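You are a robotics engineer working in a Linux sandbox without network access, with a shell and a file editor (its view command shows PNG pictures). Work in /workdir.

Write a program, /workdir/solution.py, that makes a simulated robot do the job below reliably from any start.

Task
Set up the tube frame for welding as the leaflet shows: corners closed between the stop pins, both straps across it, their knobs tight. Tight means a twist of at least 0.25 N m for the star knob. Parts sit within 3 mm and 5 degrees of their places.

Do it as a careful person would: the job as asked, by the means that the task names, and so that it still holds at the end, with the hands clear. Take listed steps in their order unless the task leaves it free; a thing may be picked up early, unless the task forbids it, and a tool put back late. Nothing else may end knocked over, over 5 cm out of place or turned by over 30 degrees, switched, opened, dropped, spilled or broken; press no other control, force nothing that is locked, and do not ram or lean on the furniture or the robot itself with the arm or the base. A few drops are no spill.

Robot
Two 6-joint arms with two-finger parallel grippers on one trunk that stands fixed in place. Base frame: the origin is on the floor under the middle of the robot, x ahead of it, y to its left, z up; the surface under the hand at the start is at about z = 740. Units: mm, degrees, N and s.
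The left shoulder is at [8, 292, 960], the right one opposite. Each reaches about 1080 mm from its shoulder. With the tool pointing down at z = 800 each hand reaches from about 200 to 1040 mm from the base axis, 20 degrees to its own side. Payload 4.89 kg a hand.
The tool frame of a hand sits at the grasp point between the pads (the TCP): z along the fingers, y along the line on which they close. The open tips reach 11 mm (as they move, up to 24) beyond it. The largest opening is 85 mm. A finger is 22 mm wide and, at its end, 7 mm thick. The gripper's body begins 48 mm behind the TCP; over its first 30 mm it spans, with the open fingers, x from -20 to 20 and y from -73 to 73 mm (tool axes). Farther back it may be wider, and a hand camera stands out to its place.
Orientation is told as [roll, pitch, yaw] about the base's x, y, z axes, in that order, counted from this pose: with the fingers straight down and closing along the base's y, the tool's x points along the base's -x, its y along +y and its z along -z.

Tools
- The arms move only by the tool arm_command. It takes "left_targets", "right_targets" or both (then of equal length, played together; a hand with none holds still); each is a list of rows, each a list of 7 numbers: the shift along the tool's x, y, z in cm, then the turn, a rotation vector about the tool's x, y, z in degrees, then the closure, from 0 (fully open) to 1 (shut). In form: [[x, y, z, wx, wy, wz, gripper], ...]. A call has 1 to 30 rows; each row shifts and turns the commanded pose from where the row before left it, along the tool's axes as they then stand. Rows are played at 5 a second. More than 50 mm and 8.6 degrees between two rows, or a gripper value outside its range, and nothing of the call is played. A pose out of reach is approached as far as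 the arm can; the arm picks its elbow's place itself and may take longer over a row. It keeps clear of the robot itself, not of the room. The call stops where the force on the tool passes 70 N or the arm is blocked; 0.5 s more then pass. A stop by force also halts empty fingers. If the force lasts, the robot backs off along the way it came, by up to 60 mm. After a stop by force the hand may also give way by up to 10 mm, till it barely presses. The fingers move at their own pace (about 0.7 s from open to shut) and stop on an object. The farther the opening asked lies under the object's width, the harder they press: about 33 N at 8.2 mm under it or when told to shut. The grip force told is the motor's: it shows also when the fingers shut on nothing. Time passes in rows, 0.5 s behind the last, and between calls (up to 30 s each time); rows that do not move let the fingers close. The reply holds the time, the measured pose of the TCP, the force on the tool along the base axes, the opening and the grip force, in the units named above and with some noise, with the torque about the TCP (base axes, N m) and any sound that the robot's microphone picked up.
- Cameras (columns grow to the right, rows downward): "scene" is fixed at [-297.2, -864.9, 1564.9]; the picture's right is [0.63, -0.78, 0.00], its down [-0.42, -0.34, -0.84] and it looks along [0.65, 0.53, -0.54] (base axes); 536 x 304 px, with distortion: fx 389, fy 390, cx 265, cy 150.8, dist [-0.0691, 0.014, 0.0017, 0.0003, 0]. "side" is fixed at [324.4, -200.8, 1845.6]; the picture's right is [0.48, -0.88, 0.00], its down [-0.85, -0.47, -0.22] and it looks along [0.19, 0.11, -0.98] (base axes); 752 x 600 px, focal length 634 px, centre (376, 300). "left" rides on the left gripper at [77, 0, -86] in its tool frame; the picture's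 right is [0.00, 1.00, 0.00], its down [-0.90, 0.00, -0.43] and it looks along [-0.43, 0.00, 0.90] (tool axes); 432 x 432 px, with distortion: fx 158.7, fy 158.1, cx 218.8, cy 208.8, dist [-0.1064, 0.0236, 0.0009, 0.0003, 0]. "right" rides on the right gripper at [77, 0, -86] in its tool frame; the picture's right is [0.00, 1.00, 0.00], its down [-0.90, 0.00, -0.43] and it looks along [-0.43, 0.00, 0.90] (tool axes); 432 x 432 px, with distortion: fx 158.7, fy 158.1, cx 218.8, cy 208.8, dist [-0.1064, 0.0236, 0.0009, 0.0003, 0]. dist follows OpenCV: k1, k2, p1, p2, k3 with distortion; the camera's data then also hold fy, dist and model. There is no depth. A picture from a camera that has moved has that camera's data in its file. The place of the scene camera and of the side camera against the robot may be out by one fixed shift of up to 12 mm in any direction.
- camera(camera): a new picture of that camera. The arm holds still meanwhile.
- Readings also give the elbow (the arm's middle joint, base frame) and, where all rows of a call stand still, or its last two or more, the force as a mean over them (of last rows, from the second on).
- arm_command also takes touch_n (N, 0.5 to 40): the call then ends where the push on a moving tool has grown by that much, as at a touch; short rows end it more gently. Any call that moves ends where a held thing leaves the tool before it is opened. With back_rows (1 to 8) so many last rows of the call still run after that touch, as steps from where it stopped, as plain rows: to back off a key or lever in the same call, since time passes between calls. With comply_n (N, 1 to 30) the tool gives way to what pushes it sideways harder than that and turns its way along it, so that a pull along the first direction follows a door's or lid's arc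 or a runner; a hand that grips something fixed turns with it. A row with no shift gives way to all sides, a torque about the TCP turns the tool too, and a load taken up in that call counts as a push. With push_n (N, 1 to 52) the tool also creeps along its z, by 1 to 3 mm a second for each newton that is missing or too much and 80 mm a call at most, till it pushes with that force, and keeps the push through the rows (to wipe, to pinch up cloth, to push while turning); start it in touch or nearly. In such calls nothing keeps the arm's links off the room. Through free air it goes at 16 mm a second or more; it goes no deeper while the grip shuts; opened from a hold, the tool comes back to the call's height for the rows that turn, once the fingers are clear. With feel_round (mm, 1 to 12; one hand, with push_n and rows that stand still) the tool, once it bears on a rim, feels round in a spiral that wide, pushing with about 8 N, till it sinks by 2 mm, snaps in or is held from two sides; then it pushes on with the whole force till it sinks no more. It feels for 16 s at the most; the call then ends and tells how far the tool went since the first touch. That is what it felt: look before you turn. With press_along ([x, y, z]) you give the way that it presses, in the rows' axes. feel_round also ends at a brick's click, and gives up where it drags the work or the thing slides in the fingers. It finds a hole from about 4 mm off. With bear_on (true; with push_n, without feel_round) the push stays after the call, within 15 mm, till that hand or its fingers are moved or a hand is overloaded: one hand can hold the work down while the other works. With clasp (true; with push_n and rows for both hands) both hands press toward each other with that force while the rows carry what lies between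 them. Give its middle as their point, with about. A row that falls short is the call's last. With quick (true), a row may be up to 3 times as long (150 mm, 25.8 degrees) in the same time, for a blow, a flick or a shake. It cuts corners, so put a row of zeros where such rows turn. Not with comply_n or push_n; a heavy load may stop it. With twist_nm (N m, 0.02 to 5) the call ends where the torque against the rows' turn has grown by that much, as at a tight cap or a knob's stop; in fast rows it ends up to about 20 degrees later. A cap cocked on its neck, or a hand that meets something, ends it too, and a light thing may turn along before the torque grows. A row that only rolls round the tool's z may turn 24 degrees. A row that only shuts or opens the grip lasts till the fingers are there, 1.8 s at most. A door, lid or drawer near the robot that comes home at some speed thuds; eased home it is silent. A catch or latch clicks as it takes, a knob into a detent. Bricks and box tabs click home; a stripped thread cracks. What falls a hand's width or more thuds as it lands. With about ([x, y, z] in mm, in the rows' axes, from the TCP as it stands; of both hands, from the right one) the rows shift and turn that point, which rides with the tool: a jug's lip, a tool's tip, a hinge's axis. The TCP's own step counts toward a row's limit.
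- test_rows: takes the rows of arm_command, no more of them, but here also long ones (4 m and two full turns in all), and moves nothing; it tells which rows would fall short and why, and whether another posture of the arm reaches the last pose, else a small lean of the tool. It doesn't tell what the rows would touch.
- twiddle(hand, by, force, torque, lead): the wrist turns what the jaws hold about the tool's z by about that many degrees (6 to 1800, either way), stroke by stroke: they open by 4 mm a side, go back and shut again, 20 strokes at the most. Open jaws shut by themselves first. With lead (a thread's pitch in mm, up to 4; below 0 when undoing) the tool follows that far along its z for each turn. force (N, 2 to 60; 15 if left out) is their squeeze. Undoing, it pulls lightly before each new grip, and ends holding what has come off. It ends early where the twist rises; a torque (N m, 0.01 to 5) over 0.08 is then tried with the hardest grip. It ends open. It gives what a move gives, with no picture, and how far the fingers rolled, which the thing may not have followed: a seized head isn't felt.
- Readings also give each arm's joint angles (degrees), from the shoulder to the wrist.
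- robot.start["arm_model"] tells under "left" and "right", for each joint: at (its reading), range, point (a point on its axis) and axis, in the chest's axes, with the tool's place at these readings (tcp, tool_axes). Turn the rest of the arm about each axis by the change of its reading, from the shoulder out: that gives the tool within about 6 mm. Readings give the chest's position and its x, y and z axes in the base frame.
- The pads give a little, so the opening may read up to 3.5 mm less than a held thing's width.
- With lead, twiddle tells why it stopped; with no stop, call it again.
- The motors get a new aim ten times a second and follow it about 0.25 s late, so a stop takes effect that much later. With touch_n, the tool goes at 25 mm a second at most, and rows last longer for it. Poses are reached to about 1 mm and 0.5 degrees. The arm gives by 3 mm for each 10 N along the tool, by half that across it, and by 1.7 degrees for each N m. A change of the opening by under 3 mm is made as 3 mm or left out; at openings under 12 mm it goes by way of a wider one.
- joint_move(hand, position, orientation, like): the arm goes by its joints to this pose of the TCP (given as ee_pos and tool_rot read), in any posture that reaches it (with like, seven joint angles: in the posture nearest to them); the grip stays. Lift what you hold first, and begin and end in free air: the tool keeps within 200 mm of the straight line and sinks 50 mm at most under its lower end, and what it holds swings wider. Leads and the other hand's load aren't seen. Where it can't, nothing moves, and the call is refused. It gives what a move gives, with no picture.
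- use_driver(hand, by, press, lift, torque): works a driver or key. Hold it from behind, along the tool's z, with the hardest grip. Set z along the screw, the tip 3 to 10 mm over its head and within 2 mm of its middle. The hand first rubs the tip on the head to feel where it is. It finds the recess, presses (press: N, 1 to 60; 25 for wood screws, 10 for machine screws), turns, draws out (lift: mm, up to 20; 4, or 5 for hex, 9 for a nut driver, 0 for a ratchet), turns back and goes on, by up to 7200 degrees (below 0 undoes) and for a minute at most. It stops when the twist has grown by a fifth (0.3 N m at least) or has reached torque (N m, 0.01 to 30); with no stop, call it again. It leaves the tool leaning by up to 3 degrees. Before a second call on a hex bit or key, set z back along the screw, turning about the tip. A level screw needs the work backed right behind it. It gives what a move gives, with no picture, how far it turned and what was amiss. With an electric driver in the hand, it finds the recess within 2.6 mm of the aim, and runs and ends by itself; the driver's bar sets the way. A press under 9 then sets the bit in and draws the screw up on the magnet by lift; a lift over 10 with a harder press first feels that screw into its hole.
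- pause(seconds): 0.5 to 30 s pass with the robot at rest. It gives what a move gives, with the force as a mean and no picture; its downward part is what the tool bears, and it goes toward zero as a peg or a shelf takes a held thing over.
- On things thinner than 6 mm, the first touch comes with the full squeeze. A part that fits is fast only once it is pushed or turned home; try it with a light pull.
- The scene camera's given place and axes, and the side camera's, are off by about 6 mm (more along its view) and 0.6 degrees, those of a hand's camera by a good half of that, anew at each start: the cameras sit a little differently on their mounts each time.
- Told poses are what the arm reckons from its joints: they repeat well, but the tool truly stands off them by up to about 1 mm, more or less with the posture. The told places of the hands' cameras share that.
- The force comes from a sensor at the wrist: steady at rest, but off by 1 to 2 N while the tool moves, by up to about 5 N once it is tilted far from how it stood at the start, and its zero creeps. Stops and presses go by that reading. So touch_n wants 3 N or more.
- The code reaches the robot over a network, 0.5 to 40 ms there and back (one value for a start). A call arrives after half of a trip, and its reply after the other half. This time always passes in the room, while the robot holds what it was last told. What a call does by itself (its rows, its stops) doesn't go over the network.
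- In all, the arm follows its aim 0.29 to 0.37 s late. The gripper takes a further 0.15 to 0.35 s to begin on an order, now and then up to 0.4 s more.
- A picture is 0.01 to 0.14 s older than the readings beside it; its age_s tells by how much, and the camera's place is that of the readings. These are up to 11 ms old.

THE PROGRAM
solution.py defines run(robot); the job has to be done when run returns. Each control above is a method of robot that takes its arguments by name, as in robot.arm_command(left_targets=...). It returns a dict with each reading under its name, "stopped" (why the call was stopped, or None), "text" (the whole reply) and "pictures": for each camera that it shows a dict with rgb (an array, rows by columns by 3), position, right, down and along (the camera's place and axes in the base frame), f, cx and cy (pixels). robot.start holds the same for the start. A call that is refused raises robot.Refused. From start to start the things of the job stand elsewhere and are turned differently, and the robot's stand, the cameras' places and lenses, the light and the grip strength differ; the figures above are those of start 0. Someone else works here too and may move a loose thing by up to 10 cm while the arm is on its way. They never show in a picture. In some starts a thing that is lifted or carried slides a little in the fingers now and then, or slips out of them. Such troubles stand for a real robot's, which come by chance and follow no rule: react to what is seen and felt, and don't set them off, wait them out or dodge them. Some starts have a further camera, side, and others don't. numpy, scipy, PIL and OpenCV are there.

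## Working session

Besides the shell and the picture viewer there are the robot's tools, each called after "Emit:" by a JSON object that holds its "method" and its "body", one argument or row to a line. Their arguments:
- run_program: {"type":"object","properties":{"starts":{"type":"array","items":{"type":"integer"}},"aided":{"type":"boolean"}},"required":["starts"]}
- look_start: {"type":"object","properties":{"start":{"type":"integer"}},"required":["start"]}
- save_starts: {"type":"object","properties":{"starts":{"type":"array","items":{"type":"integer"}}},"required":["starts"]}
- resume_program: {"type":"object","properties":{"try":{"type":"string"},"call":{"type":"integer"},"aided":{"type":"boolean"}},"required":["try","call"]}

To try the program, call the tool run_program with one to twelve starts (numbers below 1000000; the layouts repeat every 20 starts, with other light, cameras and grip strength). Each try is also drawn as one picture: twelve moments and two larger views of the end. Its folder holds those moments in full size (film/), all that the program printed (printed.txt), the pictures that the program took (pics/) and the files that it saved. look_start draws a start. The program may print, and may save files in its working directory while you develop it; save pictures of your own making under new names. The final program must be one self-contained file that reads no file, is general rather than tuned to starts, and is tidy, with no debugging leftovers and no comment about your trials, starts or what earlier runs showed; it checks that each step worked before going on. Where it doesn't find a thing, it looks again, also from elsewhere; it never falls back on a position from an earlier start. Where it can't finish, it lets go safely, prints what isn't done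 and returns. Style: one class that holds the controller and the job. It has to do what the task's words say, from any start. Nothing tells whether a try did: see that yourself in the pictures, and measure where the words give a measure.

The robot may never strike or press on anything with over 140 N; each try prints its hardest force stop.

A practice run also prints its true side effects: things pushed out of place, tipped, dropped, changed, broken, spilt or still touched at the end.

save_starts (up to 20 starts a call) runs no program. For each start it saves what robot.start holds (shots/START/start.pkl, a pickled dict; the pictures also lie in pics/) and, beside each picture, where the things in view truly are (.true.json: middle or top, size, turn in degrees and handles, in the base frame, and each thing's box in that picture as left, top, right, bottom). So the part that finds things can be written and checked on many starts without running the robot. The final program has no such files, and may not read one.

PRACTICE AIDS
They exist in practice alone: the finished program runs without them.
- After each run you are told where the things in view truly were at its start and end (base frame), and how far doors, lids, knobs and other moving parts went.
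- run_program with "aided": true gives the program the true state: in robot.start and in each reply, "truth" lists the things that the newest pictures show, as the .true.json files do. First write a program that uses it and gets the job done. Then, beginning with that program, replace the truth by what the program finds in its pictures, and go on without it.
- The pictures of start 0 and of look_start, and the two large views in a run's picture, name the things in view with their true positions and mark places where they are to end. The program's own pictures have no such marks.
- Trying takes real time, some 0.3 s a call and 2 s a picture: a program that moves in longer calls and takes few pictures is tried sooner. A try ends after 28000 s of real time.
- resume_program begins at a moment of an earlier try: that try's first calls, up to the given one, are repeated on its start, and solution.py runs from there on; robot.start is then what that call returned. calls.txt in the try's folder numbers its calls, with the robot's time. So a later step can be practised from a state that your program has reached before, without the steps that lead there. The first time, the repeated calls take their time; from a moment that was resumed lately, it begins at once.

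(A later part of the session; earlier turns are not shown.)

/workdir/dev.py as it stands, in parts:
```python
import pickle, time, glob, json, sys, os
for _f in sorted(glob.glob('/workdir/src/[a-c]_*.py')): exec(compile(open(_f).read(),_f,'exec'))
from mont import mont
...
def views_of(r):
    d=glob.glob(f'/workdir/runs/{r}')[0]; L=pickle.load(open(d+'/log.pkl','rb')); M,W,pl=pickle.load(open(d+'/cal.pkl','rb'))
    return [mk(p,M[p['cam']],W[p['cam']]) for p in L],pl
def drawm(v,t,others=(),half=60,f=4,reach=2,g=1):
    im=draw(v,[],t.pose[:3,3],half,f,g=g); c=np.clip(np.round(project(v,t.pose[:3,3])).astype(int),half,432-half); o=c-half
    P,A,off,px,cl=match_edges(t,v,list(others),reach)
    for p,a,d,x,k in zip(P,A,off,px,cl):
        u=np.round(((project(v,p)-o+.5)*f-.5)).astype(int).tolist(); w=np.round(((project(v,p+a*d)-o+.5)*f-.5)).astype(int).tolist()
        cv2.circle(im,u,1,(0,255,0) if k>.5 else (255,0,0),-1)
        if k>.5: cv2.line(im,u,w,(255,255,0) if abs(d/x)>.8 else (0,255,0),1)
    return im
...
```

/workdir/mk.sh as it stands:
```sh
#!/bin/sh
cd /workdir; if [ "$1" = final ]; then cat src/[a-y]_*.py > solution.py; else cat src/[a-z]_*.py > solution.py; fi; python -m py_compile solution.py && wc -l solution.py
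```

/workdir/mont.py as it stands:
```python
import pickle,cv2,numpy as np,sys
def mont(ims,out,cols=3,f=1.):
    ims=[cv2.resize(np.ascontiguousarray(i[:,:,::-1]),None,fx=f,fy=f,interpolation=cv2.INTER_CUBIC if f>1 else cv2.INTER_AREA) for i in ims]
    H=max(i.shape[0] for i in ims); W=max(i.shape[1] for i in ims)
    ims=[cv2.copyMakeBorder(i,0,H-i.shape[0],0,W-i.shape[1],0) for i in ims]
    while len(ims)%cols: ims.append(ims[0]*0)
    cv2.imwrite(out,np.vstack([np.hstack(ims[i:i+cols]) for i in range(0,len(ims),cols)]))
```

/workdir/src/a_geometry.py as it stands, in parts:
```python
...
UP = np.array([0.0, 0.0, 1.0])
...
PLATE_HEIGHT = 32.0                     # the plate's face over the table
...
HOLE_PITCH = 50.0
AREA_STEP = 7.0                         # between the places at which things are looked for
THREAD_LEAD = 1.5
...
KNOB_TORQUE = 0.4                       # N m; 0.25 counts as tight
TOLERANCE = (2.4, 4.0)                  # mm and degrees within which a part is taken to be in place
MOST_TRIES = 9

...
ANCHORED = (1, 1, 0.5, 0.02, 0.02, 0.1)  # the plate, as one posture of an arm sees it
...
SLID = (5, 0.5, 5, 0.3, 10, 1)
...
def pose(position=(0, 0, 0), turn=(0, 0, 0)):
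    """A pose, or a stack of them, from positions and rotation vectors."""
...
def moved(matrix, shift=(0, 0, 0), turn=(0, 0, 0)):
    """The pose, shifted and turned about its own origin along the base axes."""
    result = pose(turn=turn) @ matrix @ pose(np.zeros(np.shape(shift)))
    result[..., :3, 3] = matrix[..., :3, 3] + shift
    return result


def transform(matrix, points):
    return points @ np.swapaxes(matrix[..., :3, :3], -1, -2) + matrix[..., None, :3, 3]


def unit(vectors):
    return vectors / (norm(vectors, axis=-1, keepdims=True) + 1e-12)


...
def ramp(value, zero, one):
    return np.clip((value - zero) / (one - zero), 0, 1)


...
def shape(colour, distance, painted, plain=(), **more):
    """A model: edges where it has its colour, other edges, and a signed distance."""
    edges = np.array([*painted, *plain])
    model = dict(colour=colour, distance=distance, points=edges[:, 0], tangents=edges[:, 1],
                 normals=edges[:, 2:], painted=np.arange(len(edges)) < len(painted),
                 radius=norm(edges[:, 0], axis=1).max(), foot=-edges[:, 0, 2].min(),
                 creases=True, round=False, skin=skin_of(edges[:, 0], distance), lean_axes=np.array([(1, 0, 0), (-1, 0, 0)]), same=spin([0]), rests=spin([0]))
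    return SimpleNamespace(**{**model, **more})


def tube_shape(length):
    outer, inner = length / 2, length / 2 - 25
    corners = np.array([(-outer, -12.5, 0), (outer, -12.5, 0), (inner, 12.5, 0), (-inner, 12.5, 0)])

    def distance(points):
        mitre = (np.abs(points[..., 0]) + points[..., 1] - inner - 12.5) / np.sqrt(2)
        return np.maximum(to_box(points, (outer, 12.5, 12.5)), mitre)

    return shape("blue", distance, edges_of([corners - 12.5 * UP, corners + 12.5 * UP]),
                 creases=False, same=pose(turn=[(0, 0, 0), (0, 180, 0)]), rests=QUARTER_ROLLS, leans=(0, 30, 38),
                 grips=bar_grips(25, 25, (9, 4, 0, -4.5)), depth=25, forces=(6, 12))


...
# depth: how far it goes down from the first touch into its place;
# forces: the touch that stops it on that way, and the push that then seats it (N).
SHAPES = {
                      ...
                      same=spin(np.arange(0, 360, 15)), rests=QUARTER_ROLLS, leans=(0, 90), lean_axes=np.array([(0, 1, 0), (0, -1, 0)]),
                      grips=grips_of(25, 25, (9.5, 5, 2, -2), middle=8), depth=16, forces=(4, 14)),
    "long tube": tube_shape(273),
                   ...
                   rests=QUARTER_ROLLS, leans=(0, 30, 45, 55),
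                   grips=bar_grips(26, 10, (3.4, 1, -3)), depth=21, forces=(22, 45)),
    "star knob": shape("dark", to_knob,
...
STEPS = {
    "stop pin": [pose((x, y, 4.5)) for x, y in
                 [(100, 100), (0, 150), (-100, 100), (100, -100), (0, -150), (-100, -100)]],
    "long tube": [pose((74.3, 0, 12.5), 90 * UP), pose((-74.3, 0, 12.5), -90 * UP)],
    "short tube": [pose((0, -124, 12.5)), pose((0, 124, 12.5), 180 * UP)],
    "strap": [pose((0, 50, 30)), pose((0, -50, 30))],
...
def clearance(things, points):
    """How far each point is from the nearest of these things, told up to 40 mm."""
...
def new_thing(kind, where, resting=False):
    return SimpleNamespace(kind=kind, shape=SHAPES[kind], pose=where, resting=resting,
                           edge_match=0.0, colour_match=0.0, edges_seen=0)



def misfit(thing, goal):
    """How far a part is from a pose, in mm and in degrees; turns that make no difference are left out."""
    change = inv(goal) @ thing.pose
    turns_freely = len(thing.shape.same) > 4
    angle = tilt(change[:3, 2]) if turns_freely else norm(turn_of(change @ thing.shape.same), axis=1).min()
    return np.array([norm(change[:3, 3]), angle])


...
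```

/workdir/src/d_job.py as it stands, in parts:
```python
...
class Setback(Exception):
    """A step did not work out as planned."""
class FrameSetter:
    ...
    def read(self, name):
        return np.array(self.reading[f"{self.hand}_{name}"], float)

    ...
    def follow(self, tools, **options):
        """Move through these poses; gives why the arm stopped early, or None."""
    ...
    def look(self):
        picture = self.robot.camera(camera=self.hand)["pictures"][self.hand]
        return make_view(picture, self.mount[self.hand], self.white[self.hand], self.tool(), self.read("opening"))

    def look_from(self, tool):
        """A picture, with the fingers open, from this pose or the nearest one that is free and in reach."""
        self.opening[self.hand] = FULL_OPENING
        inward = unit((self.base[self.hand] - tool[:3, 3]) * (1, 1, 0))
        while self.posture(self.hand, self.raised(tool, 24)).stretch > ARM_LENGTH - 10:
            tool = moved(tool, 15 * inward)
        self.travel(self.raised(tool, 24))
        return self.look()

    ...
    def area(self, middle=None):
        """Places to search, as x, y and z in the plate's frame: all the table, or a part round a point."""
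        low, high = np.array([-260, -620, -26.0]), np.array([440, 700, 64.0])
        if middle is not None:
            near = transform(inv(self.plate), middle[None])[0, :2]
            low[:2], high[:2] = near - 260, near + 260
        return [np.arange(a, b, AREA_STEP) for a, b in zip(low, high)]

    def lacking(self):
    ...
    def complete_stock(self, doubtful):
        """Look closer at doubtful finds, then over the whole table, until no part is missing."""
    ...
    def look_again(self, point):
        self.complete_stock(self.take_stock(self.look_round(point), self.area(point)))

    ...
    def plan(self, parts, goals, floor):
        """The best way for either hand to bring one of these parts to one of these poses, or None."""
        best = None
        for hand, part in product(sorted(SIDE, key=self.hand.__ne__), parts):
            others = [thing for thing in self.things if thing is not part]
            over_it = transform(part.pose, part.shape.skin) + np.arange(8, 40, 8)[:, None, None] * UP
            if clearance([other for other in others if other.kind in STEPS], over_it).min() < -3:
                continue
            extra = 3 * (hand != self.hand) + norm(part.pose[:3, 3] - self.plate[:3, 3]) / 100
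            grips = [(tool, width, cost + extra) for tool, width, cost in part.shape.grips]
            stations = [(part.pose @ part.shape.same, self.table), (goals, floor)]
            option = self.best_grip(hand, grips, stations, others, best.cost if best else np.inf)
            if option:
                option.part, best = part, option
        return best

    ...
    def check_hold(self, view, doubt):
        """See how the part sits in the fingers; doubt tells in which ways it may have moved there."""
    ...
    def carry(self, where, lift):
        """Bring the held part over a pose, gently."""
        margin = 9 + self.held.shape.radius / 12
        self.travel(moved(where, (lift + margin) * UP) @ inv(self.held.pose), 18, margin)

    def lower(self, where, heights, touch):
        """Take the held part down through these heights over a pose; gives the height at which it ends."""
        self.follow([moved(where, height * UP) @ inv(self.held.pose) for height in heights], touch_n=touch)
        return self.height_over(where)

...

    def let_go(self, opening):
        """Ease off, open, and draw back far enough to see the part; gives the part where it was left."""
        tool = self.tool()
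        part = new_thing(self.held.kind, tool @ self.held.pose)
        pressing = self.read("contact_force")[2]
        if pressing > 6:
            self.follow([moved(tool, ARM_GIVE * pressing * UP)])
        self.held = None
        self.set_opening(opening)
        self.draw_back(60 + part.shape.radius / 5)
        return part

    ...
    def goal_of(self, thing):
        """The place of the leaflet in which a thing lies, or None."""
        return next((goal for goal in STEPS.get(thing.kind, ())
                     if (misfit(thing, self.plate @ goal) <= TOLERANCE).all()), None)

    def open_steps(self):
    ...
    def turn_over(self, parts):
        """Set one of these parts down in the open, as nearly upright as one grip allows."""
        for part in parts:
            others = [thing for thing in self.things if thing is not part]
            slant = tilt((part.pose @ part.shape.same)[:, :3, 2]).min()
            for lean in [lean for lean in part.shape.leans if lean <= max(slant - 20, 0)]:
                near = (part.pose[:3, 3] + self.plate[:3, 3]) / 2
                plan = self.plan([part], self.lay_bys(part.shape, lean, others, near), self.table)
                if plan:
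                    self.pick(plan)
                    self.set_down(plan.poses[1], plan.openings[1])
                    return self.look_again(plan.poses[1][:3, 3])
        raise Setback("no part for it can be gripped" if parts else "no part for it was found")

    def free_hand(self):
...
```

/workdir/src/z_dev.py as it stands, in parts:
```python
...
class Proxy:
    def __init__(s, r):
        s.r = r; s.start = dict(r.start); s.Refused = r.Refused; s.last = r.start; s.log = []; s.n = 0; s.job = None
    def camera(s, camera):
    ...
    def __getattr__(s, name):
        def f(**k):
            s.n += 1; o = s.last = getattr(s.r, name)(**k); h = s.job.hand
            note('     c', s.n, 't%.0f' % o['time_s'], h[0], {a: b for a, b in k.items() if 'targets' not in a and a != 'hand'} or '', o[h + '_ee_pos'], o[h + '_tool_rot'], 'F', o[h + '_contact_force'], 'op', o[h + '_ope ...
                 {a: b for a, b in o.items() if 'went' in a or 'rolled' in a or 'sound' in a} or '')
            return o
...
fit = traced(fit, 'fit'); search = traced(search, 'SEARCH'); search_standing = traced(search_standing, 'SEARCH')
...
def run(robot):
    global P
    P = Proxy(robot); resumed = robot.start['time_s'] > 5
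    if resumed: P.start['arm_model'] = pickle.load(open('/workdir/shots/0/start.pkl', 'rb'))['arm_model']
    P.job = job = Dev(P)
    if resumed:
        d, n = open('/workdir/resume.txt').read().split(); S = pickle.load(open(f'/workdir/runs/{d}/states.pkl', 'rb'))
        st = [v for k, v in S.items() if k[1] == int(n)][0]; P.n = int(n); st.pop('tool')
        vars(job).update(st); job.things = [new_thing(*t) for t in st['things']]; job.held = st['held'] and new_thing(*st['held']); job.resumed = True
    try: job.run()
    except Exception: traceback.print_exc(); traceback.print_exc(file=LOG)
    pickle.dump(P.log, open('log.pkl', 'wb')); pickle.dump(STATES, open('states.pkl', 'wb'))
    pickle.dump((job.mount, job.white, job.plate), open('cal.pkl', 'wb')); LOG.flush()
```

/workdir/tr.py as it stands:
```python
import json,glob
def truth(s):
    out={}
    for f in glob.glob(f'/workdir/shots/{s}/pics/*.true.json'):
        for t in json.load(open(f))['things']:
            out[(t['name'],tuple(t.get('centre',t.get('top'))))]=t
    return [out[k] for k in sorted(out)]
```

```bash
cd /workdir && python - <<'E'
import re
a=open('src/a_geometry.py').read(); d=open('src/d_job.py').read(); z=open('src/z_dev.py').read()
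def rep(s,old,new):
    assert s.count(old)==1,(s.count(old),old); return s.replace(old,new)
a=rep(a,"AREA_STEP = 7.0 ","TABLE = np.array([(-235, -590), (440, 590)])  # its corners, from the plate's middle\nAREA_STEP = 7.0 ")
a=rep(a,"TOLERANCE = (2.4, 4.0)                  # mm and degrees within which a part is taken to be in place\n",
"TOLERANCE = np.array([2.2, 3.5])        # mm and degrees within which a part is left as it lies\n")
a=rep(a,"depth=25, forces=(6, 12))","depth=25, dip=15, forces=(8, 12))")
a=rep(a,"creases=True, round=False,","creases=True, round=False, dip=0,")
a=rep(a,"depth=16, forces=(4, 14))","depth=16, forces=(4, 22))")
a=rep(a,"depth=21, forces=(22, 45))","depth=21, forces=(10, 30))")
a=rep(a,"# forces: the touch","# dip: how far its inner side hangs down as it enters, so that its mitres find those of its neighbours;\n# forces: the touch")
d=rep(d,'''        inward = unit((self.base[self.hand] - tool[:3, 3]) * (1, 1, 0))
''','''        place = (inv(self.plate) @ tool)[:2, 3] if self.things else np.zeros(2)
        tool = moved(tool, np.r_[np.clip(place, TABLE[0] + 120, TABLE[1] - 120) - place, 0])
        inward = unit((self.base[self.hand] - tool[:3, 3]) * (1, 1, 0))
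''')
d=rep(d,'''        low, high = np.array([-260, -620, -26.0]), np.array([440, 700, 64.0])
        if middle is not None:
            near = transform(inv(self.plate), middle[None])[0, :2]
            low[:2], high[:2] = near - 260, near + 260
        return [np.arange(a, b, AREA_STEP) for a, b in zip(low, high)]
''','''        corners = TABLE
        if middle is not None:
            corners = np.clip(transform(inv(self.plate), middle[None])[:, :2] + [[-260], [260]], *TABLE)
        return [np.arange(low, high, AREA_STEP) for low, high in [*corners.T, (6 - PLATE_HEIGHT, 64)]]
''')
i=d.index("    def lower(self"); j=d.index("    def let_go(self")
d=d[:i]+'''    def lower(self, where, heights, touch, dip=0):
        """Take the held part down through these heights over a pose; gives the height at which it ends."""
        depth, axis = self.held.shape.depth, np.cross(UP, where[:3, 1])
        path = [moved(where, height * UP, dip * ramp(height, depth - 4, depth) * axis) for height in heights]
        self.follow(path @ inv(self.held.pose), touch_n=touch)
        return self.height_over(where)

    def height_over(self, where):
        return (self.tool() @ self.held.pose)[2, 3] - where[2, 3]

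    def insert(self, goal):
        """Bring the held part home to a pose, given in the plate's frame."""
        kind, model = self.held.kind, self.held.shape
        depth, (touch, push) = model.depth, model.forces
        self.carry(self.plate @ goal, depth)
        for _ in range(3):
            view = self.look()
            self.check_hold(view, SLID)
            load = new_thing(kind, view.tool @ self.held.pose)
            where = fit(self.things[0], [view], [*self.things, load], ANCHORED, reaches=(3, 2, 2)).pose @ goal
            first = depth + 4 + model.dip / 6
            self.lower(where, [self.height_over(where), first + 2, first], 10, model.dip)
            height = self.lower(where, np.arange(first - 2, depth - 5.1, -1), touch, model.dip)
            if not model.dip and max(depth - 3.5, 1.3) < height < depth + 3:
                self.follow([self.tool()] * 8, push_n=push, feel_round=4)
                height = self.height_over(where)
            for force in (push, 1.33 * push):
                if 1 < height < depth:
                    height = self.lower(where, np.arange(height - 1, -2 - force / 3, -2), force, model.dip)
            if height < 1.8:
                return
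            self.follow([moved(self.tool(), (depth + 14 - height) * share * UP) for share in (0.2, 0.6, 1, 1)])
        raise Setback(f"the {kind} does not go home")

'''+d[j:]
d=rep(d,'''        return next((goal for goal in STEPS.get(thing.kind, ())
                     if (misfit(thing, self.plate @ goal) <= TOLERANCE).all()), None)
''','''        for goal in STEPS.get(thing.kind, ()):
            excess = max(misfit(thing, self.plate @ goal) / TOLERANCE)
            if excess <= 1 or (excess <= 1.5 and self.covered(thing)):
                return goal
        return None

    def covered(self, part):
        """Whether another part is in the way of lifting this one."""
        over_it = transform(part.pose, part.shape.skin) + np.arange(8, 40, 8)[:, None, None] * UP
        others = [thing for thing in self.things if thing is not part and thing.kind in STEPS]
        return clearance(others, over_it).min() < -3
''')
d=rep(d,'''            others = [thing for thing in self.things if thing is not part]
            over_it = transform(part.pose, part.shape.skin) + np.arange(8, 40, 8)[:, None, None] * UP
            if clearance([other for other in others if other.kind in STEPS], over_it).min() < -3:
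                continue
''','''            if self.covered(part):
                continue
            others = [thing for thing in self.things if thing is not part]
''')
d=rep(d,'''        raise Setback("no part for it can be gripped" if parts else "no part for it was found")
''','''        for part in parts:
            self.look_again(part.pose[:3, 3])
        self.complete_stock([])
''')
d=rep(d,'''as nearly upright as one grip allows."""''','''as nearly upright as one grip allows; else look again."""''')
z=rep(z,"s.n += 1; o = s.last = getattr(s.r, name)(**k); h = s.job.hand\n",'''s.n += 1; h = s.job.hand; cmd = s.cmd.get(h); cmd = s.job.tool() if cmd is None else cmd; aim = s.job.tool()
            o = s.last = getattr(s.r, name)(**k)
            for row in k.get(h + '_targets', []): st = pose(10 * np.array(row[:3]), row[3:6]); cmd = cmd @ st; aim = aim @ st
            now = FrameSetter.tool(SimpleNamespace(reading=o), h); plain = name == 'arm_command' and not o['stopped'] and 'push_n' not in k
            s.cmd[h] = cmd if plain else None; s.moves.append((s.n, h, k, cmd, aim, now, plain, {a: b for a, b in o.items() if a not in ('pictures', 'truth')}))
''')
z=rep(z,"s.n = 0; s.job = None","s.n = 0; s.job = None; s.cmd = {}; s.moves = []")
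z=rep(z,"'F', o[h + '_contact_force'], 'op'","'F', o[h + '_contact_force'], 'T', o[h + '_wrist_torque'], 'op'")
z=rep(z,"pickle.dump(P.log, open('log.pkl', 'wb'));","pickle.dump(P.log, open('log.pkl', 'wb')); pickle.dump(P.moves, open('moves.pkl', 'wb'));")
open('src/a_geometry.py','w').write(a); open('src/d_job.py','w').write(d); open('src/z_dev.py','w').write(z)
E
cat > ed.py <<'E'
class F:
    def __init__(s,n): s.p='/workdir/src/'+{'a':'a_geometry','b':'b_vision','d':'d_job','z':'z_dev'}[n]+'.py'; s.t=open(s.p).read()
    def rep(s,old,new):
        assert s.t.count(old)==1,(s.t.count(old),old); s.t=s.t.replace(old,new); open(s.p,'w').write(s.t)
    def between(s,a,b,new):
        i=s.t.index(a); j=s.t.index(b,i); s.t=s.t[:i]+new+s.t[j:]; open(s.p,'w').write(s.t)
a,b,d,z=map(F,'abdz')
E
./mk.sh; echo "009_start3 111" > resume.txt; sed -n 110,113p runs/009_start3/calls.txt
```

```text
1415 solution.py
110 216.0 s arm_command
111 216.0 s camera
112 219.3 s arm_command
113 219.3 s camera
```

Emit:
{"method": "resume_program", "body": {
  "try": "009_start3",
  "call": 111,
  "aided": true
}}

```text
start 3: the program ran to its end; ended at 1030 s after 283 calls; force stops 0; side effects: none; picture: runs/010_start3/film.png
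truly, at the start (base frame, mm): stop pin middle [525.0, -282.0, 766.0], turned -90.0 degrees; stop pin middle [525.0, -340.0, 766.0], turned -90.0 degrees; stop pin middle [525.0, -398.0, 766.0], turned -90.0 degrees; stop pin middle [585.0, -282.0, 766.0], turned -90.0 degrees; stop pin middle [585.0, -340.0, 766.0], turned -90.0 degrees; stop pin middle [585.0, -398.0, 766.0], turned -90.0 degrees; long mitered tube middle [675.0, 178.0, 752.0], turned -6.0 degrees; short mitered tube middle [644.0, 319.0, 752.0], turned -178.0 degrees; long mitered tube middle [614.0, 268.0, 752.0], turned 0.0 degrees; short mitered tube middle [547.0, 382.0, 752.0], turned 173.0 degrees; clamp strap middle [650.0, -385.0, 745.0], turned -97.0 degrees; clamp strap middle [704.0, -348.0, 745.0], turned -92.0 degrees; star knob middle [819.0, -296.0, 751.0], turned -64.0 degrees; star knob middle [786.0, -374.0, 751.0], turned -56.0 degrees
truly, at the end (base frame, mm): stop pin middle [665.0, 110.0, 776.0], turned -63.0 degrees; stop pin middle [765.0, -140.0, 776.0], turned -85.0 degrees; stop pin middle [565.0, -140.0, 776.0], turned -56.0 degrees; stop pin middle [765.0, 60.0, 776.0], turned -81.0 degrees; stop pin middle [565.0, 60.0, 776.0], turned -50.0 degrees; stop pin middle [665.0, -190.0, 776.0], turned -73.0 degrees; long mitered tube middle [740.0, -40.0, 784.0], turned 90.0 degrees; short mitered tube middle [665.0, -164.0, 784.0], turned 0.0 degrees; long mitered tube middle [590.0, -39.0, 784.0], turned -90.0 degrees; short mitered tube middle [665.0, 84.0, 784.0], turned 180.0 degrees; clamp strap middle [665.0, -90.0, 802.0], turned -180.0 degrees; clamp strap middle [665.0, 10.0, 802.0], turned -180.0 degrees; star knob middle [665.0, 10.0, 818.0], turned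 -27.0 degrees; star knob middle [665.0, -90.0, 818.0], turned -103.0 degrees
Placing a short tube: the short tube does not go home.
The frame is set up and both knobs are tight.
```

```bash
cd /workdir && cat > show.sh <<'E'
#!/bin/sh
# show.sh run from-pattern count
grep -v "   pic " runs/$1/dev.txt | sed -e "s/stopped in row \([0-9]*\) ([a-z]* hand): /@\1 /; s/the force on the tool changed.*/touch/; s/'touch_n': /t/; s/, / /g; s/  */ /g" | awk '/^STOCK$/{s=1} /^STOCK lack/{s=0} !(s&&/^ fit/)' | grep -m1 -A$3 -E "$2" | cut -c1-190
E
chmod +x show.sh; grep -E "FILL|SETB|RECOV" runs/010_start3/dev.txt; ./show.sh 010_start3 "FILL stop pin .*111" 400 | grep -E "FILL|t4|t22|t29|push" | head -8;  ./show.sh 010_start3 "FILL short" 75 | grep -v "{t8}.* 7[67].\..\] "
```

```text
FILL stop pin [   0. -150.] after call 111 cpu 1
FILL stop pin [-100. -100.] after call 126 cpu 2
FILL long tube [74.3  0. ] after call 148 cpu 3
FILL long tube [-74.3   0. ] after call 164 cpu 4
FILL short tube [   0. -124.] after call 179 cpu 4
FILL short tube [  0. 124.] after call 197 cpu 5
FILL short tube [   0. -124.] after call 219 cpu 7
FILL strap [ 0. 50.] after call 241 cpu 9
FILL strap [  0. -50.] after call 257 cpu 9
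FILL short tube [   0. -124.] after call 278 cpu 11
SETBACK the short tube does not go home
RECOVER after call 304
FILL short tube [   0. -124.] after call 320 cpu 17
FILL star knob [ 0. 50.] after call 341 cpu 19
FILL star knob [  0. -50.] after call 364 cpu 20
FILL stop pin [ 0. -150.] after call 111 cpu 1
 c 114 t221 r [584.6 -397.5 820.6] [0.0 -0.1 -2.3] F [-0.4 -0.3 0.5] T [0.04 -0.05 0.01] op 35.7 
 c 115 t222 r {t8} [585.5 -398.1 798.6] [0.1 0.3 -2.6] F [-0.4 -0.4 0.2] T [0.07 -0.03 0.03] op 35.7 
 c 116 t223 r {t8} [585.2 -397.7 792.9] [-0.1 -0.1 -2.3] F [-0.5 -1.0 -0.2] T [0.14 -0.07 0.02] op 35.7 
 c 117 t225 r [585.2 -397.7 792.9] [0.0 -0.1 -2.3] F [-0.7 -0.6 -0.1] T [0.09 -0.08 0.02] op 24.8 
 c 119 t229 r [663.8 -188.7 829.8] [0.2 -0.2 14.9] F [-0.1 -0.2 -1.4] T [0.0 -0.01 0.0] op 24.8 
 c 122 t233 r {t4} [664.9 -189.7 816.9] [-0.1 0.1 14.9] F [1.5 -0.1 -3.5] T [0.09 -0.03 0.03] op 24.8 @8 touch
 c 123 t238 r {'push_n': 22 'feel_round': 4} [665.5 -189.7 802.4] [0.0 1.0 14.9] F [-0.6 -0.1 1.4] T [0.05 -0.05 0.02] op 24.8 @8 it sank and bears again or is held fro {'the right tool went
FILL short tube [ 0. -124.] after call 179 cpu 4
PLAN 0.1s ('left' 12.9 array([-29. 0. 14.94]) [(0.0 1.0) (0.0 -180.0)] [36 36])
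 c 180 t332 r [500.7 -560.7 1029.1] [0.2 0.1 0.2] F [0.5 -0.4 -0.3] T [0.06 0.08 0.02] op 36.3 
 c 181 t336 l [671.5 321.1 844.8] [-0.1 0.0 1.3] F [-0.1 -0.1 -0.4] T [0.0 -0.02 0.04] op 35.7 
 fit short tube [642.64 319.88 752.23] yaw -178.5 tilt 0.0 R e1.00 c0.93 n32 | err [-1.36 0.88 0.23] yaw -178.0 tilt 0
 c 183 t338 l [671.4 320.8 795.4] [-0.1 0.0 1.8] F [-0.2 -0.1 -0.2] T [0.0 -0.01 0.01] op 35.7 
 c 186 t342 l [672.0 320.6 766.6] [-0.1 0.0 1.3] F [-0.2 -0.2 0.5] T [0.0 -0.01 0.07] op 25.2 
 fit short tube [642.62 319.95 752.23] yaw -178.7 tilt 0.1 e0.90 c0.93 n32 | err [-1.38 0.95 -0.77] yaw -178.0 tilt 0
 fit short tube [642.62 319.95 752.23] yaw -178.7 tilt 0.1 e0.90 c0.93 n32 | err [-1.38 0.95 -0.77] yaw -178.0 tilt 0
 c 188 t349 l [636.9 -164.1 855.8] [0.0 -0.4 -180.0] F [0.1 0.1 -3.1] T [-0.02 0.09 0.01] op 24.8 
 c 189 t350 l [636.8 -163.8 841.6] [0.1 -0.3 -179.9] F [-0.2 -0.1 -2.5] T [0.01 0.04 0.04] op 24.8 
 fit short tube [ 665.68 -163.87 827.08] yaw 0.1 tilt 0.3 e0.91 c0.82 n27 | err [-0.32 0.13 0.08] yaw 0.0 tilt 0
 fit short tube [ 666.26 -163.84 825.9 ] yaw -0.0 tilt 1.4 e0.89 c0.82 n28 | err [ 0.26 0.16 -1.1 ] yaw 0.0 tilt 0
 fit plate [664.65 -39.34 771.97] yaw -0.2 tilt 0.0 e0.98 c0.00 n184
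 c 191 t352 l {t10} [635.6 -159.5 829.6] [14.9 0.2 179.6] F [0.4 0.3 -3.0] T [-0.03 0.16 -0.01] op 24.8 
 c 192 t354 l {t8} [634.5 -162.9 819.1] [0.1 -0.1 -179.9] F [0.0 -0.3 -2.6] T [0.03 0.1 0.03] op 24.8 
 c 193 t358 l {t12} [635.5 -163.5 798.8] [-0.1 -0.1 179.7] F [-2.2 1.2 7.9] T [0.22 0.19 0.0] op 24.8 
 c 194 t358 l [635.5 -163.5 798.8] [0.0 0.0 179.7] F [-1.1 0.3 3.2] T [0.13 0.25 0.01] op 24.8 
 c 195 t360 l [635.3 -163.4 798.8] [0.1 -0.1 179.6] F [-0.1 -0.3 -0.2] T [0.04 -0.01 0.01] op 36.3 
 c 196 t362 l [635.2 -163.0 874.3] [0.1 -0.1 179.6] F [-0.1 0.0 -0.5] T [0.01 0.0 0.01] op 36.3 
 fit short tube [ 663.52 -163.53 784.23] yaw -0.6 tilt 0.0 R e0.88 c0.69 n23 | err [-1.48 0.47 0.23] yaw 0.0 tilt 0
FILL short tube [ 0. 124.] after call 197 cpu 5
PLAN 0.0s ('left' 9.4 array([-29. 0. 14.94]) [(0.0 -7.0) (0.0 -0.0)] [36 36])
 c 198 t368 l [574.7 379.6 846.2] [0.0 -0.2 -7.4] F [-0.3 -0.3 -0.3] T [0.05 -0.06 0.03] op 36.3 
 fit short tube [546.12 382.22 752.23] yaw 172.4 tilt 0.0 R e0.97 c0.93 n32 | err [-0.88 0.22 0.23] yaw 173.0 tilt 0
 c 200 t369 l [574.2 378.1 795.0] [0.2 0.3 -7.4] F [-0.1 0.0 -0.2] T [0.0 0.02 0.02] op 36.3 
 c 203 t374 l [574.5 378.6 766.9] [0.1 0.2 -7.9] F [-0.1 -0.5 0.2] T [-0.04 0.21 0.07] op 25.2 
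 fit short tube [546.04 382.8 752.23] yaw 172.2 tilt 0.1 e0.96 c0.93 n32 | err [-0.96 0.8 -0.77] yaw 172.0 tilt 0
 fit short tube [546. 382.81 752.23] yaw 172.2 tilt 0.1 e0.96 c0.93 n32 | err [-1. 0.81 -0.77] yaw 172.0 tilt 0
 c 205 t379 l [693.9 84.6 840.9] [-0.1 0.0 -0.4] F [-0.4 0.1 -2.9] T [-0.01 -0.11 0.02] op 25.2 
 fit short tube [665.23 84.99 826.13] yaw 179.6 tilt 0.2 e0.96 c0.81 n28 | err [-0.77 0.99 -0.87] yaw 180.0 tilt 0
 fit short tube [664.96 85. 825.85] yaw 179.5 tilt 0.7 e0.96 c0.81 n28 | err [-1.04 1. -1.15] yaw 180.0 tilt 0
 fit plate [664.21 -39.3 771.84] yaw -0.1 tilt 0.0 e0.99 c0.00 n174
 c 207 t381 l {t10} [692.8 80.6 830.8] [14.6 0.3 0.2] F [-0.2 -0.5 -2.8] T [0.05 -0.1 0.02] op 25.2 
 c 208 t383 l {t8} [693.3 84.3 819.4] [0.4 0.1 -0.1] F [-0.8 0.2 -2.6] T [0.04 -0.1 0.02] op 24.8 
 c 209 t387 l {t12} [693.3 84.4 798.8] [0.1 0.2 -0.1] F [-2.9 1.6 8.8] T [0.06 0.15 0.1] op 24.8 
 c 210 t388 l [693.4 84.4 798.8] [0.1 0.2 -0.1] F [-1.5 0.5 3.8] T [-0.02 0.13 -0.01] op 24.8 
 c 211 t389 l [693.3 84.4 798.9] [0.0 0.3 -0.1] F [-0.2 0.0 -0.4] T [0.0 -0.02 0.02] op 36.3 
 c 212 t391 l [693.3 84.6 873.7] [0.0 0.3 -0.1] F [-0.1 0.1 -0.8] T [-0.03 -0.02 -0.01] op 36.3 
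 fit short tube [666.81 84.73 784.23] yaw 179.8 tilt 0.0 R e0.92 c0.69 n22 | err [1.81 0.73 0.23] yaw 180.0 tilt 0
 c 214 t393 l [674.1 60.5 911.7] [0.0 0.2 -0.1] F [0.0 0.0 -0.5] T [0.0 0.02 0.01] op 85.3 
 c 216 t395 l [794.3 -39.2 912.9] [-0.1 -0.2 -0.1] F [-0.3 -0.3 -0.6] T [0.03 -0.04 0.01] op 85.3 
 c 218 t397 l [674.8 -139.7 911.9] [-0.1 -0.2 -0.1] F [0.1 0.3 -0.4] T [-0.05 0.03 0.0] op 85.3 
STOCK
STOCK lacking []
FILL short tube [ 0. -124.] after call 219 cpu 7
PLAN 0.0s ('left' 7.1 array([-29. 0. 19.94]) [(0.0 -0.0) (0.0 -0.0)] [36 36])
 c 220 t401 l [633.0 -163.5 882.0] [0.1 0.2 -0.1] F [-0.3 -0.3 -0.4] T [0.02 -0.03 0.0] op 35.7 
 fit short tube [ 664.06 -163.51 784.23] yaw -0.6 tilt 0.0 R e0.90 c0.71 n25 | err [-0.94 0.49 0.23] yaw 0.0 tilt 0
 c 222 t402 l [635.4 -163.5 831.9] [0.0 0.0 -0.5] F [-0.5 -0.5 -0.5] T [0.07 -0.07 0.01] op 35.7 
 c 223 t404 l {t8} [634.5 -163.1 811.4] [0.0 0.0 -0.5] F [-0.2 -0.2 -0.5] T [0.05 -0.02 0.02] op 35.7 
 c 224 t405 l {t8} [635.2 -163.1 803.5] [0.0 0.0 -0.9] F [-0.2 -0.1 -0.3] T [0.01 -0.02 0.02] op 35.7 
 c 225 t406 l [635.2 -163.0 803.5] [0.0 0.0 -0.9] F [-0.3 0.7 0.1] T [-0.04 0.01 0.05] op 25.2 
 fit short tube [ 663.75 -163.47 784.23] yaw -0.8 tilt 0.0 e0.81 c0.70 n20 | err [-1.25 0.53 -0.77] yaw -1.0 tilt 0
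 fit short tube [ 663.11 -163.42 784.23] yaw -0.9 tilt 0.0 e0.84 c0.69 n20 | err [-1.89 0.58 -0.77] yaw -1.0 tilt 0
 c 227 t409 l [635.7 -163.3 845.1] [-0.2 0.0 0.0] F [-0.4 0.1 -2.9] T [-0.01 0.03 0.01] op 25.2 
 fit short tube [ 664.57 -163.25 825.83] yaw 0.1 tilt 0.2 e0.86 c0.59 n28 | err [-0.43 0.75 -0.17] yaw 0.0 tilt 0
 fit short tube [ 664.79 -163.32 824.77] yaw 0.1 tilt 0.6 e0.86 c0.60 n28 | err [-0.21 0.68 -1.23] yaw 0.0 tilt 0
 fit plate [664.81 -39.34 771.52] yaw -0.1 tilt 0.0 e0.97 c0.00 n176
 c 229 t411 l {t10} [635.8 -158.5 834.0] [-14.7 0.0 -0.4] F [0.1 0.0 -3.2] T [-0.01 0.11 0.02] op 25.2 
 c 230 t414 l {t8} [635.8 -163.3 823.7] [-0.2 0.0 -0.4] F [-0.2 -0.1 -3.1] T [0.01 0.05 0.0] op 25.2 
 c 231 t417 l {t12} [635.7 -163.2 803.5] [0.0 -0.2 -0.3] F [-2.4 1.7 6.5] T [-0.02 0.09 0.04] op 24.8 
 c 232 t418 l [635.8 -163.4 803.5] [0.0 -0.2 -0.3] F [-1.6 1.1 3.3] T [0.12 -0.17 0.08] op 24.8 
 c 233 t420 l [635.7 -163.4 803.7] [-0.1 -0.1 -0.3] F [-0.4 -0.4 -0.6] T [0.06 -0.04 0.02] op 36.3 
 c 234 t421 l [635.6 -163.5 878.6] [-0.1 -0.1 -0.3] F [-0.2 -0.3 -0.9] T [0.03 -0.01 0.0] op 36.3 
 fit short tube [ 664.48 -163.71 784.23] yaw -0.5 tilt 0.0 R e0.98 c0.70 n26 | err [-0.52 0.29 0.23] yaw 0.0 tilt 0
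 c 236 t424 l [673.7 60.9 912.3] [0.1 0.2 0.2] F [-0.4 -0.4 -0.5] T [0.04 -0.05 0.01] op 85.3 
 c 238 t426 l [794.3 -39.8 911.6] [0.1 0.0 0.2] F [0.1 0.2 -0.6] T [-0.05 0.03 -0.01] op 85.3 
 c 240 t428 l [674.2 -139.1 911.6] [0.0 0.0 -0.3] F [-0.1 0.1 -0.5] T [-0.02 0.01 0.01] op 85.3 
STOCK
STOCK lacking []
FILL strap [ 0. 50.] after call 241 cpu 9
```

```bash
cd /workdir && ./show.sh 010_start3 "FILL short.*278" 45 | grep -v "{t8}.* 8[01].\..\] \[0" | sed -n '1,3p;8,45p'; ./show.sh 010_start3 "FILL star" 70 | grep -v "{t8}"
```

```text
FILL short tube [ 0. -124.] after call 278 cpu 11
PLAN 0.0s ('right' 6.6 array([-29. 0. 19.94]) [(0.0 -1.0) (0.0 -0.0)] [36 36])
 c 279 t508 r [632.9 -162.7 881.6] [0.0 0.1 -0.8] F [0.0 -0.6 0.5] T [0.08 0.01 0.03] op 35.9 
 fit short tube [ 664.39 -163.71 784.22] yaw -0.4 tilt 0.4 e0.78 c0.70 n21 | err [-0.61 0.29 -0.78] yaw 0.0 tilt 0
 fit short tube [ 664.23 -163.76 784.22] yaw -0.3 tilt 0.4 e0.78 c0.70 n21 | err [-0.77 0.24 -0.78] yaw 0.0 tilt 0
 c 286 t516 r [636.1 -163.1 845.8] [-0.2 0.3 0.2] F [-0.2 -0.6 -2.4] T [0.09 0.04 0.0] op 24.8 
 fit short tube [ 664.71 -162.99 826.02] yaw 0.0 tilt 0.3 e0.77 c0.50 n27 | err [-0.29 0.01 0.02] yaw 0.0 tilt 1
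 fit short tube [ 669.02 -163.16 820.41] yaw -1.1 tilt 1.5 e0.87 c0.76 n27 | err [ 4.02 -0.16 -5.59] yaw 0.0 tilt 1
 fit plate [664.79 -39.63 772.04] yaw -0.1 tilt 0.0 e0.99 c0.00 n141
 c 288 t518 r {t10} [630.5 -158.1 839.6] [-15.0 -1.2 1.1] F [-0.2 -0.4 -2.7] T [0.07 0.05 0.03] op 24.8 
 c 289 t520 r {t8} [631.0 -164.6 829.9] [-0.1 -1.1 1.5] F [0.1 -0.1 -1.0] T [0.09 0.17 0.01] op 24.8 
 c 290 t523 r {t12} [632.1 -164.3 823.1] [0.1 -1.2 1.0] F [0.1 0.1 -1.7] T [0.01 0.03 0.02] op 24.8 @8 touch
 c 291 t524 r {t15.96} [630.8 -163.7 823.3] [0.0 -1.3 1.0] F [0.4 -0.6 -1.7] T [0.13 0.11 0.03] op 24.8 @6 touch
 c 292 t526 r [630.0 -163.4 848.1] [0.1 -1.2 1.0] F [0.0 0.0 -2.7] T [0.0 0.08 0.01] op 24.8 
 fit short tube [ 664. -162.88 823.59] yaw 0.0 tilt 0.2 e0.82 c0.47 n27 | err [ 4. 0.12 -0.41] yaw 1.0 tilt 10
 fit short tube [ 664.5 -162.79 819.64] yaw -0.1 tilt 9.1 e0.86 c0.60 n27 | err [ 4.5 0.21 -4.36] yaw 1.0 tilt 10
 fit plate [664.86 -39.81 772.05] yaw -0.1 tilt 0.0 e0.96 c0.00 n139
 c 294 t528 r {t10} [630.5 -158.1 839.4] [-15.3 -1.0 1.4] F [-0.2 0.2 -1.7] T [0.02 0.05 0.04] op 24.8 
 c 295 t530 r {t8} [630.9 -164.1 829.7] [-0.3 -1.3 1.1] F [0.5 0.1 -2.2] T [0.01 0.15 0.01] op 24.8 
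 c 296 t532 r {t12} [630.9 -164.4 823.4] [0.0 -1.3 0.7] F [0.5 -0.1 -1.9] T [0.02 0.07 0.01] op 24.8 @8 touch
 c 297 t534 r {t15.96} [631.0 -164.4 823.3] [0.0 -1.3 0.7] F [0.3 0.0 -1.2] T [0.01 0.02 0.03] op 24.8 @6 touch
 c 298 t536 r [630.6 -164.2 847.8] [0.0 -1.2 0.7] F [0.1 -0.9 -2.0] T [0.13 0.09 0.0] op 24.8 
 fit short tube [ 664.91 -163.78 823.29] yaw -0.4 tilt 0.1 e0.72 c0.44 n26 | err [ 4.91 0.22 -0.71] yaw 1.0 tilt 10
 fit short tube [ 664.85 -163.9 819.27] yaw -0.4 tilt 8.7 e0.73 c0.58 n27 | err [ 4.85 0.1 -4.73] yaw 1.0 tilt 10
 fit plate [664.73 -39.89 771.97] yaw -0.1 tilt 0.0 e0.98 c0.00 n140
 c 300 t537 r {t10} [630.2 -157.8 839.6] [-15.2 -0.8 1.4] F [0.4 -0.3 -2.4] T [0.08 0.12 0.03] op 24.8 
 c 301 t540 r {t8} [630.9 -164.0 829.7] [0.0 -1.5 1.1] F [0.6 -0.4 -2.2] T [0.08 0.17 0.01] op 24.8 
 c 302 t542 r {t12} [629.7 -164.8 823.2] [0.3 -1.2 1.1] F [0.4 -0.6 -1.5] T [0.11 0.05 0.02] op 24.8 @8 touch
 c 303 t544 r {t15.96} [630.7 -164.5 823.1] [-0.1 -1.2 0.7] F [1.5 -0.8 0.2] T [0.11 0.01 0.03] op 24.8 @6 touch
 c 304 t545 r [630.1 -164.8 847.9] [-0.1 -1.0 0.7] F [0.0 -0.6 -2.8] T [0.1 0.06 0.01] op 24.8 
SETBACK the short tube does not go home
RECOVER after call 304
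 c 305 t551 r [708.4 -442.4 795.3] [-0.4 -1.3 1.2] F [0.2 -0.4 -1.7] T [0.08 0.1 0.02] op 24.8 
 c 306 t553 r {t4} [708.5 -443.5 778.5] [0.0 -1.6 0.7] F [-0.8 -0.4 1.6] T [0.01 -0.3 0.01] op 24.8 
 c 307 t555 r [708.2 -444.1 777.4] [0.0 -1.0 0.9] F [0.0 -0.9 0.7] T [0.15 -0.01 0.01] op 49.6 
 c 308 t556 r [708.0 -443.9 855.8] [0.0 -1.1 0.8] F [0.3 -0.6 -0.4] T [0.09 0.04 0.01] op 49.6 
 c 309 t559 r [638.8 -65.2 911.0] [0.0 -0.3 0.3] F [0.3 -0.3 0.1] T [0.06 0.03 0.0] op 85.3 
 c 311 t562 r [760.2 -165.1 911.5] [0.2 0.1 -0.2] F [0.3 -0.2 -0.2] T [0.04 0.05 0.02] op 85.3 
 c 313 t564 r [639.9 -265.1 912.3] [-0.2 0.2 -0.2] F [0.0 0.0 0.0] T [0.02 -0.01 0.02] op 85.3 
 c 315 t566 r [718.6 -343.4 911.3] [0.2 -0.1 0.4] F [0.0 -0.6 0.0] T [0.1 0.01 0.03] op 85.3 
 c 317 t569 r [838.0 -444.1 911.9] [-0.3 0.2 -0.1] F [0.7 -0.4 0.2] T [0.06 0.12 0.03] op 85.3 
FILL star knob [ 0. 50.] after call 341 cpu 19
PLAN 0.0s ('right' 5.7 array([ 0. 0. 16.81]) [(0.0 -3.0) (0.0 60.0)] [48 48])
 c 342 t612 r [818.6 -295.4 831.3] [0.0 0.0 -3.5] F [0.4 -0.2 0.2] T [0.03 0.06 0.02] op 48.3 
 fit star knob [ 818.93 -295.35 751.25] yaw -3.9 tilt 0.0 R e0.94 c0.57 n115 | err [-0.07 0.65 0.25] yaw -64.0 tilt 0
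 c 344 t614 r [818.7 -295.0 796.4] [0.0 0.0 -3.5] F [0.3 0.0 0.4] T [0.01 0.04 0.02] op 48.3 
 c 347 t618 r [818.7 -295.2 768.1] [0.1 0.0 -4.0] F [0.2 -0.2 0.2] T [0.09 0.03 0.03] op 36.8 
 fit star knob [ 818.98 -295.12 751.25] yaw -4.1 tilt 0.1 e0.93 c0.29 n114 | err [-0.02 -0.12 -0.75] yaw -64.0 tilt 0
 fit star knob [ 818.99 -295.1 751.25] yaw -4.5 tilt 0.1 e0.91 c0.29 n114 | err [-0.01 -0.1 -0.75] yaw -64.0 tilt 0
 c 349 t624 r [664.8 10.3 857.6] [0.3 -0.3 59.9] F [0.3 -0.7 -0.3] T [0.1 0.03 0.01] op 36.8 
 fit star knob [665.09 10.94 840.76] yaw 59.8 tilt 0.4 e0.88 c0.36 n114 | err [ 0.09 0.94 -0.24] yaw 0.0 tilt 0
 fit star knob [665.29 11.18 840.72] yaw 59.9 tilt 2.7 e0.89 c0.37 n112 | err [ 0.29 1.18 -0.28] yaw 0.0 tilt 0
 fit plate [664.62 -39.8 772.05] yaw -0.1 tilt 0.0 e0.91 c0.00 n166
 c 351 t626 r {t10} [664.2 9.4 850.7] [-0.3 0.2 59.9] F [0.0 0.1 0.2] T [0.02 0.0 0.02] op 36.8 
 c 352 t628 r {t4} [664.6 10.2 844.1] [-0.1 0.2 59.9] F [0.3 -0.3 0.6] T [0.11 0.06 0.04] op 36.8 @6 touch
 c 353 t670 r {'by': 600 'force': 20 'torque': 0.4 'lead': 1.5} [664.9 10.1 843.2] [0.4 0.0 0.5] F [0.4 0.0 0.4] T [0.01 0.04 0.01] op 54.8 {'fingers rolled': 600.0}
 c 354 t671 r [664.8 10.3 846.3] [-0.1 0.2 0.5] F [0.2 -0.1 -0.3] T [0.03 0.03 0.01] op 54.8 
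 c 355 t672 r [664.7 10.4 841.5] [-0.1 0.2 0.5] F [0.5 0.5 0.0] T [-0.07 0.08 0.03] op 54.8 
 c 356 t715 r {'by': 600 'force': 20 'torque': 0.4 'lead': 1.5} [665.1 10.2 839.6] [-0.7 0.1 -59.3] F [0.2 -0.5 -0.2] T [0.09 0.03 0.01] op 54.8 {'fingers rolled': 600.0}
 c 357 t716 r [664.6 10.1 843.4] [0.0 -0.1 -59.3] F [0.7 0.2 -0.2] T [-0.01 0.1 0.01] op 54.8 
 c 358 t717 r [664.6 10.0 839.7] [0.0 -0.1 -59.3] F [0.7 -0.1 0.8] T [0.03 0.12 0.01] op 54.8 
 c 359 t760 r {'by': 600 'force': 20 'torque': 0.4 'lead': 1.5} [664.9 10.2 838.8] [-0.6 -0.7 -119.1] F [0.1 0.3 -0.4] T [-0.02 0.01 0.0] op 54.8 {'fingers rolled': 600.0}
 c 360 t761 r [664.4 9.7 842.0] [0.0 0.4 -119.1] F [0.8 0.0 0.0] T [0.01 0.1 0.01] op 54.8 
 c 361 t762 r [664.5 9.8 836.6] [0.0 -0.1 -119.1] F [0.1 -0.3 0.4] T [0.07 0.02 0.03] op 54.8 
 c 362 t811 r {'by': 600 'force': 20 'torque': 0.4 'lead': 1.5} [664.5 10.1 835.1] [-0.1 0.2 34.0] F [0.4 0.0 0.0] T [0.01 0.06 0.02] op 54.8 the twist at the wrist rose to the torque asked 
 c 363 t812 r [664.5 10.2 895.5] [-0.1 0.2 34.0] F [0.6 0.0 -0.6] T [0.01 0.08 0.01] op 54.8 
 fit star knob [664.75 10.36 818.23] yaw 33.0 tilt 0.0 R e0.96 c0.37 n114 | err [-0.25 0.36 0.23] yaw -27.0 tilt 0
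FILL star knob [ 0. -50.] after call 364 cpu 20
PLAN 0.0s ('right' 6.2 array([ 0. 0. 16.81]) [(0.0 4.0) (0.0 -0.0)] [48 48])
 c 365 t816 r [785.0 -374.8 832.3] [-0.2 0.2 4.1] F [0.9 0.0 0.0] T [0.02 0.13 0.0] op 47.7 
 fit star knob [ 785.77 -374.14 751.25] yaw 4.0 tilt 0.0 R e0.95 c0.54 n115 | err [-0.23 -0.14 0.25] yaw -56.0 tilt 0
 c 367 t818 r [786.1 -373.5 796.6] [0.3 0.0 4.1] F [0.5 -0.1 0.3] T [0.03 0.09 0.02] op 47.7 
 c 370 t823 r [785.8 -373.4 768.7] [-0.2 0.2 3.6] F [0.2 -0.1 0.0] T [0.03 0.03 0.03] op 36.8 
 fit star knob [ 785.72 -373.59 751.25] yaw 3.5 tilt 0.2 e0.91 c0.34 n113 | err [-0.28 0.41 -0.75] yaw -56.0 tilt 0
 fit star knob [ 785.71 -373.59 751.25] yaw 3.3 tilt 0.2 e0.92 c0.34 n113 | err [-0.29 0.41 -0.75] yaw -56.0 tilt 0
 c 372 t828 r [664.0 -90.1 858.2] [0.0 0.4 0.1] F [0.2 -0.9 0.1] T [0.15 0.02 0.02] op 36.8 
 fit star knob [663.95 -90.21 840.75] yaw -0.1 tilt 0.2 e0.92 c0.44 n113 | err [-0.05 -0.21 -0.25] yaw -60.0 tilt 0
 fit star knob [664.4 -90.19 840.43] yaw -0.0 tilt 1.6 e0.94 c0.44 n112 | err [ 0.4 -0.19 -0.57] yaw -60.0 tilt 0
 fit plate [664.61 -39.83 771.98] yaw -0.1 tilt 0.0 e0.93 c0.00 n176
 c 374 t830 r {t10} [664.9 -89.7 850.1] [0.0 0.4 0.1] F [0.6 0.2 -0.1] T [-0.02 0.1 0.02] op 36.8 
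 c 375 t832 r {t4} [665.0 -89.8 844.6] [-0.2 0.1 0.1] F [0.3 0.0 0.6] T [0.02 0.08 0.01] op 36.8 @8 touch
 c 376 t875 r {'by': 600 'force': 20 'torque': 0.4 'lead': 1.5} [664.8 -89.8 842.1] [-0.3 -0.7 -59.5] F [0.2 -0.5 0.0] T [0.1 0.03 0.01] op 54.8 {'fingers rolled': 600.0}
 c 377 t876 r [664.9 -89.6 847.7] [-0.1 0.0 -59.5] F [0.4 0.0 -0.7] T [0.01 0.06 0.01] op 54.8 
 c 378 t877 r [665.6 -90.2 842.0] [0.3 0.3 -59.5] F [0.2 -0.4 0.2] T [0.07 0.04 0.02] op 54.8 
 c 379 t920 r {'by': 600 'force': 20 'torque': 0.4 'lead': 1.5} [664.7 -89.9 840.0] [0.8 -0.3 -119.6] F [0.5 -0.2 0.0] T [0.05 0.07 0.02] op 54.8 {'fingers rolled': 600.0}
 c 380 t921 r [664.6 -89.9 844.1] [-0.3 0.2 -119.6] F [0.4 0.0 -0.4] T [0.03 0.06 0.0] op 54.8 
 c 381 t922 r [665.2 -90.4 840.0] [0.2 -0.3 -119.6] F [0.6 -0.1 0.3] T [0.02 0.08 0.01] op 54.8 
 c 382 t975 r {'by': 600 'force': 20 'torque': 0.4 'lead': 1.5} [665.4 -89.6 838.1] [-0.7 -0.4 0.7] F [0.4 -0.4 -0.1] T [0.09 0.04 0.02] op 54.8 {'fingers rolled': 600.0}
 c 383 t976 r [664.7 -90.1 842.1] [0.0 -0.2 0.7] F [1.3 0.0 0.2] T [0.02 0.18 0.0] op 54.8 
 c 384 t977 r [665.0 -89.4 837.5] [0.0 -0.3 0.7] F [0.7 0.5 0.4] T [-0.06 0.09 0.03] op 54.8 
 c 385 t1016 r {'by': 600 'force': 20 'torque': 0.4 'lead': 1.5} [665.0 -89.8 835.0] [0.1 -0.1 17.3] F [0.4 -0.7 0.3] T [0.11 0.06 0.01] op 54.8 the twist at the wrist rose to the torque ask
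 c 386 t1018 r [664.9 -89.8 895.2] [0.1 -0.1 17.3] F [0.5 -0.4 -0.1] T [0.09 0.07 0.0] op 54.8 
 fit star knob [664.85 -89.75 818.23] yaw 17.0 tilt 0.0 R e0.95 c0.44 n114 | err [-0.15 0.25 0.23] yaw -103.0 tilt 0
 c 388 t1020 r [674.6 61.1 911.5] [-0.1 -0.1 -0.1] F [0.5 -0.5 0.0] T [0.1 0.06 0.01] op 84.8 
 c 390 t1023 r [794.1 -40.3 910.7] [0.1 0.2 0.0] F [0.3 -0.2 -0.6] T [0.03 0.06 0.01] op 84.8 
 c 392 t1025 r [675.3 -138.9 912.4] [0.1 0.1 0.0] F [0.8 -0.5 -0.4] T [0.09 0.13 0.02] op 84.8 
STOCK
STOCK lacking []
 c 394 t1030 r [500.0 -560.4 1029.2] [0.0 0.0 0.0] F [0.8 0.5 -0.1] T [-0.05 0.12 0.02] op 84.8 
```

```bash
cd /workdir && cat > t11.py <<'E'
from dev import *
V,pl=views_of('010_start3')
ims=[]
for v in V:
    p=v.pic
    if p['held'] and p['held'][0]=='short tube' and p['call'] in (190,206,228,287,293,187):
        t=new_thing('short tube',v.tool@p['held'][1]); T=[new_thing(*x) for x in p['things']]
        print(p['call'])
        ims.append(drawm(v,t,T,150,2,3,.7)[:,100:500])
mont(ims,'v/a.png',3)
E
python t11.py
```

```text
187
190
206
228
287
293
```

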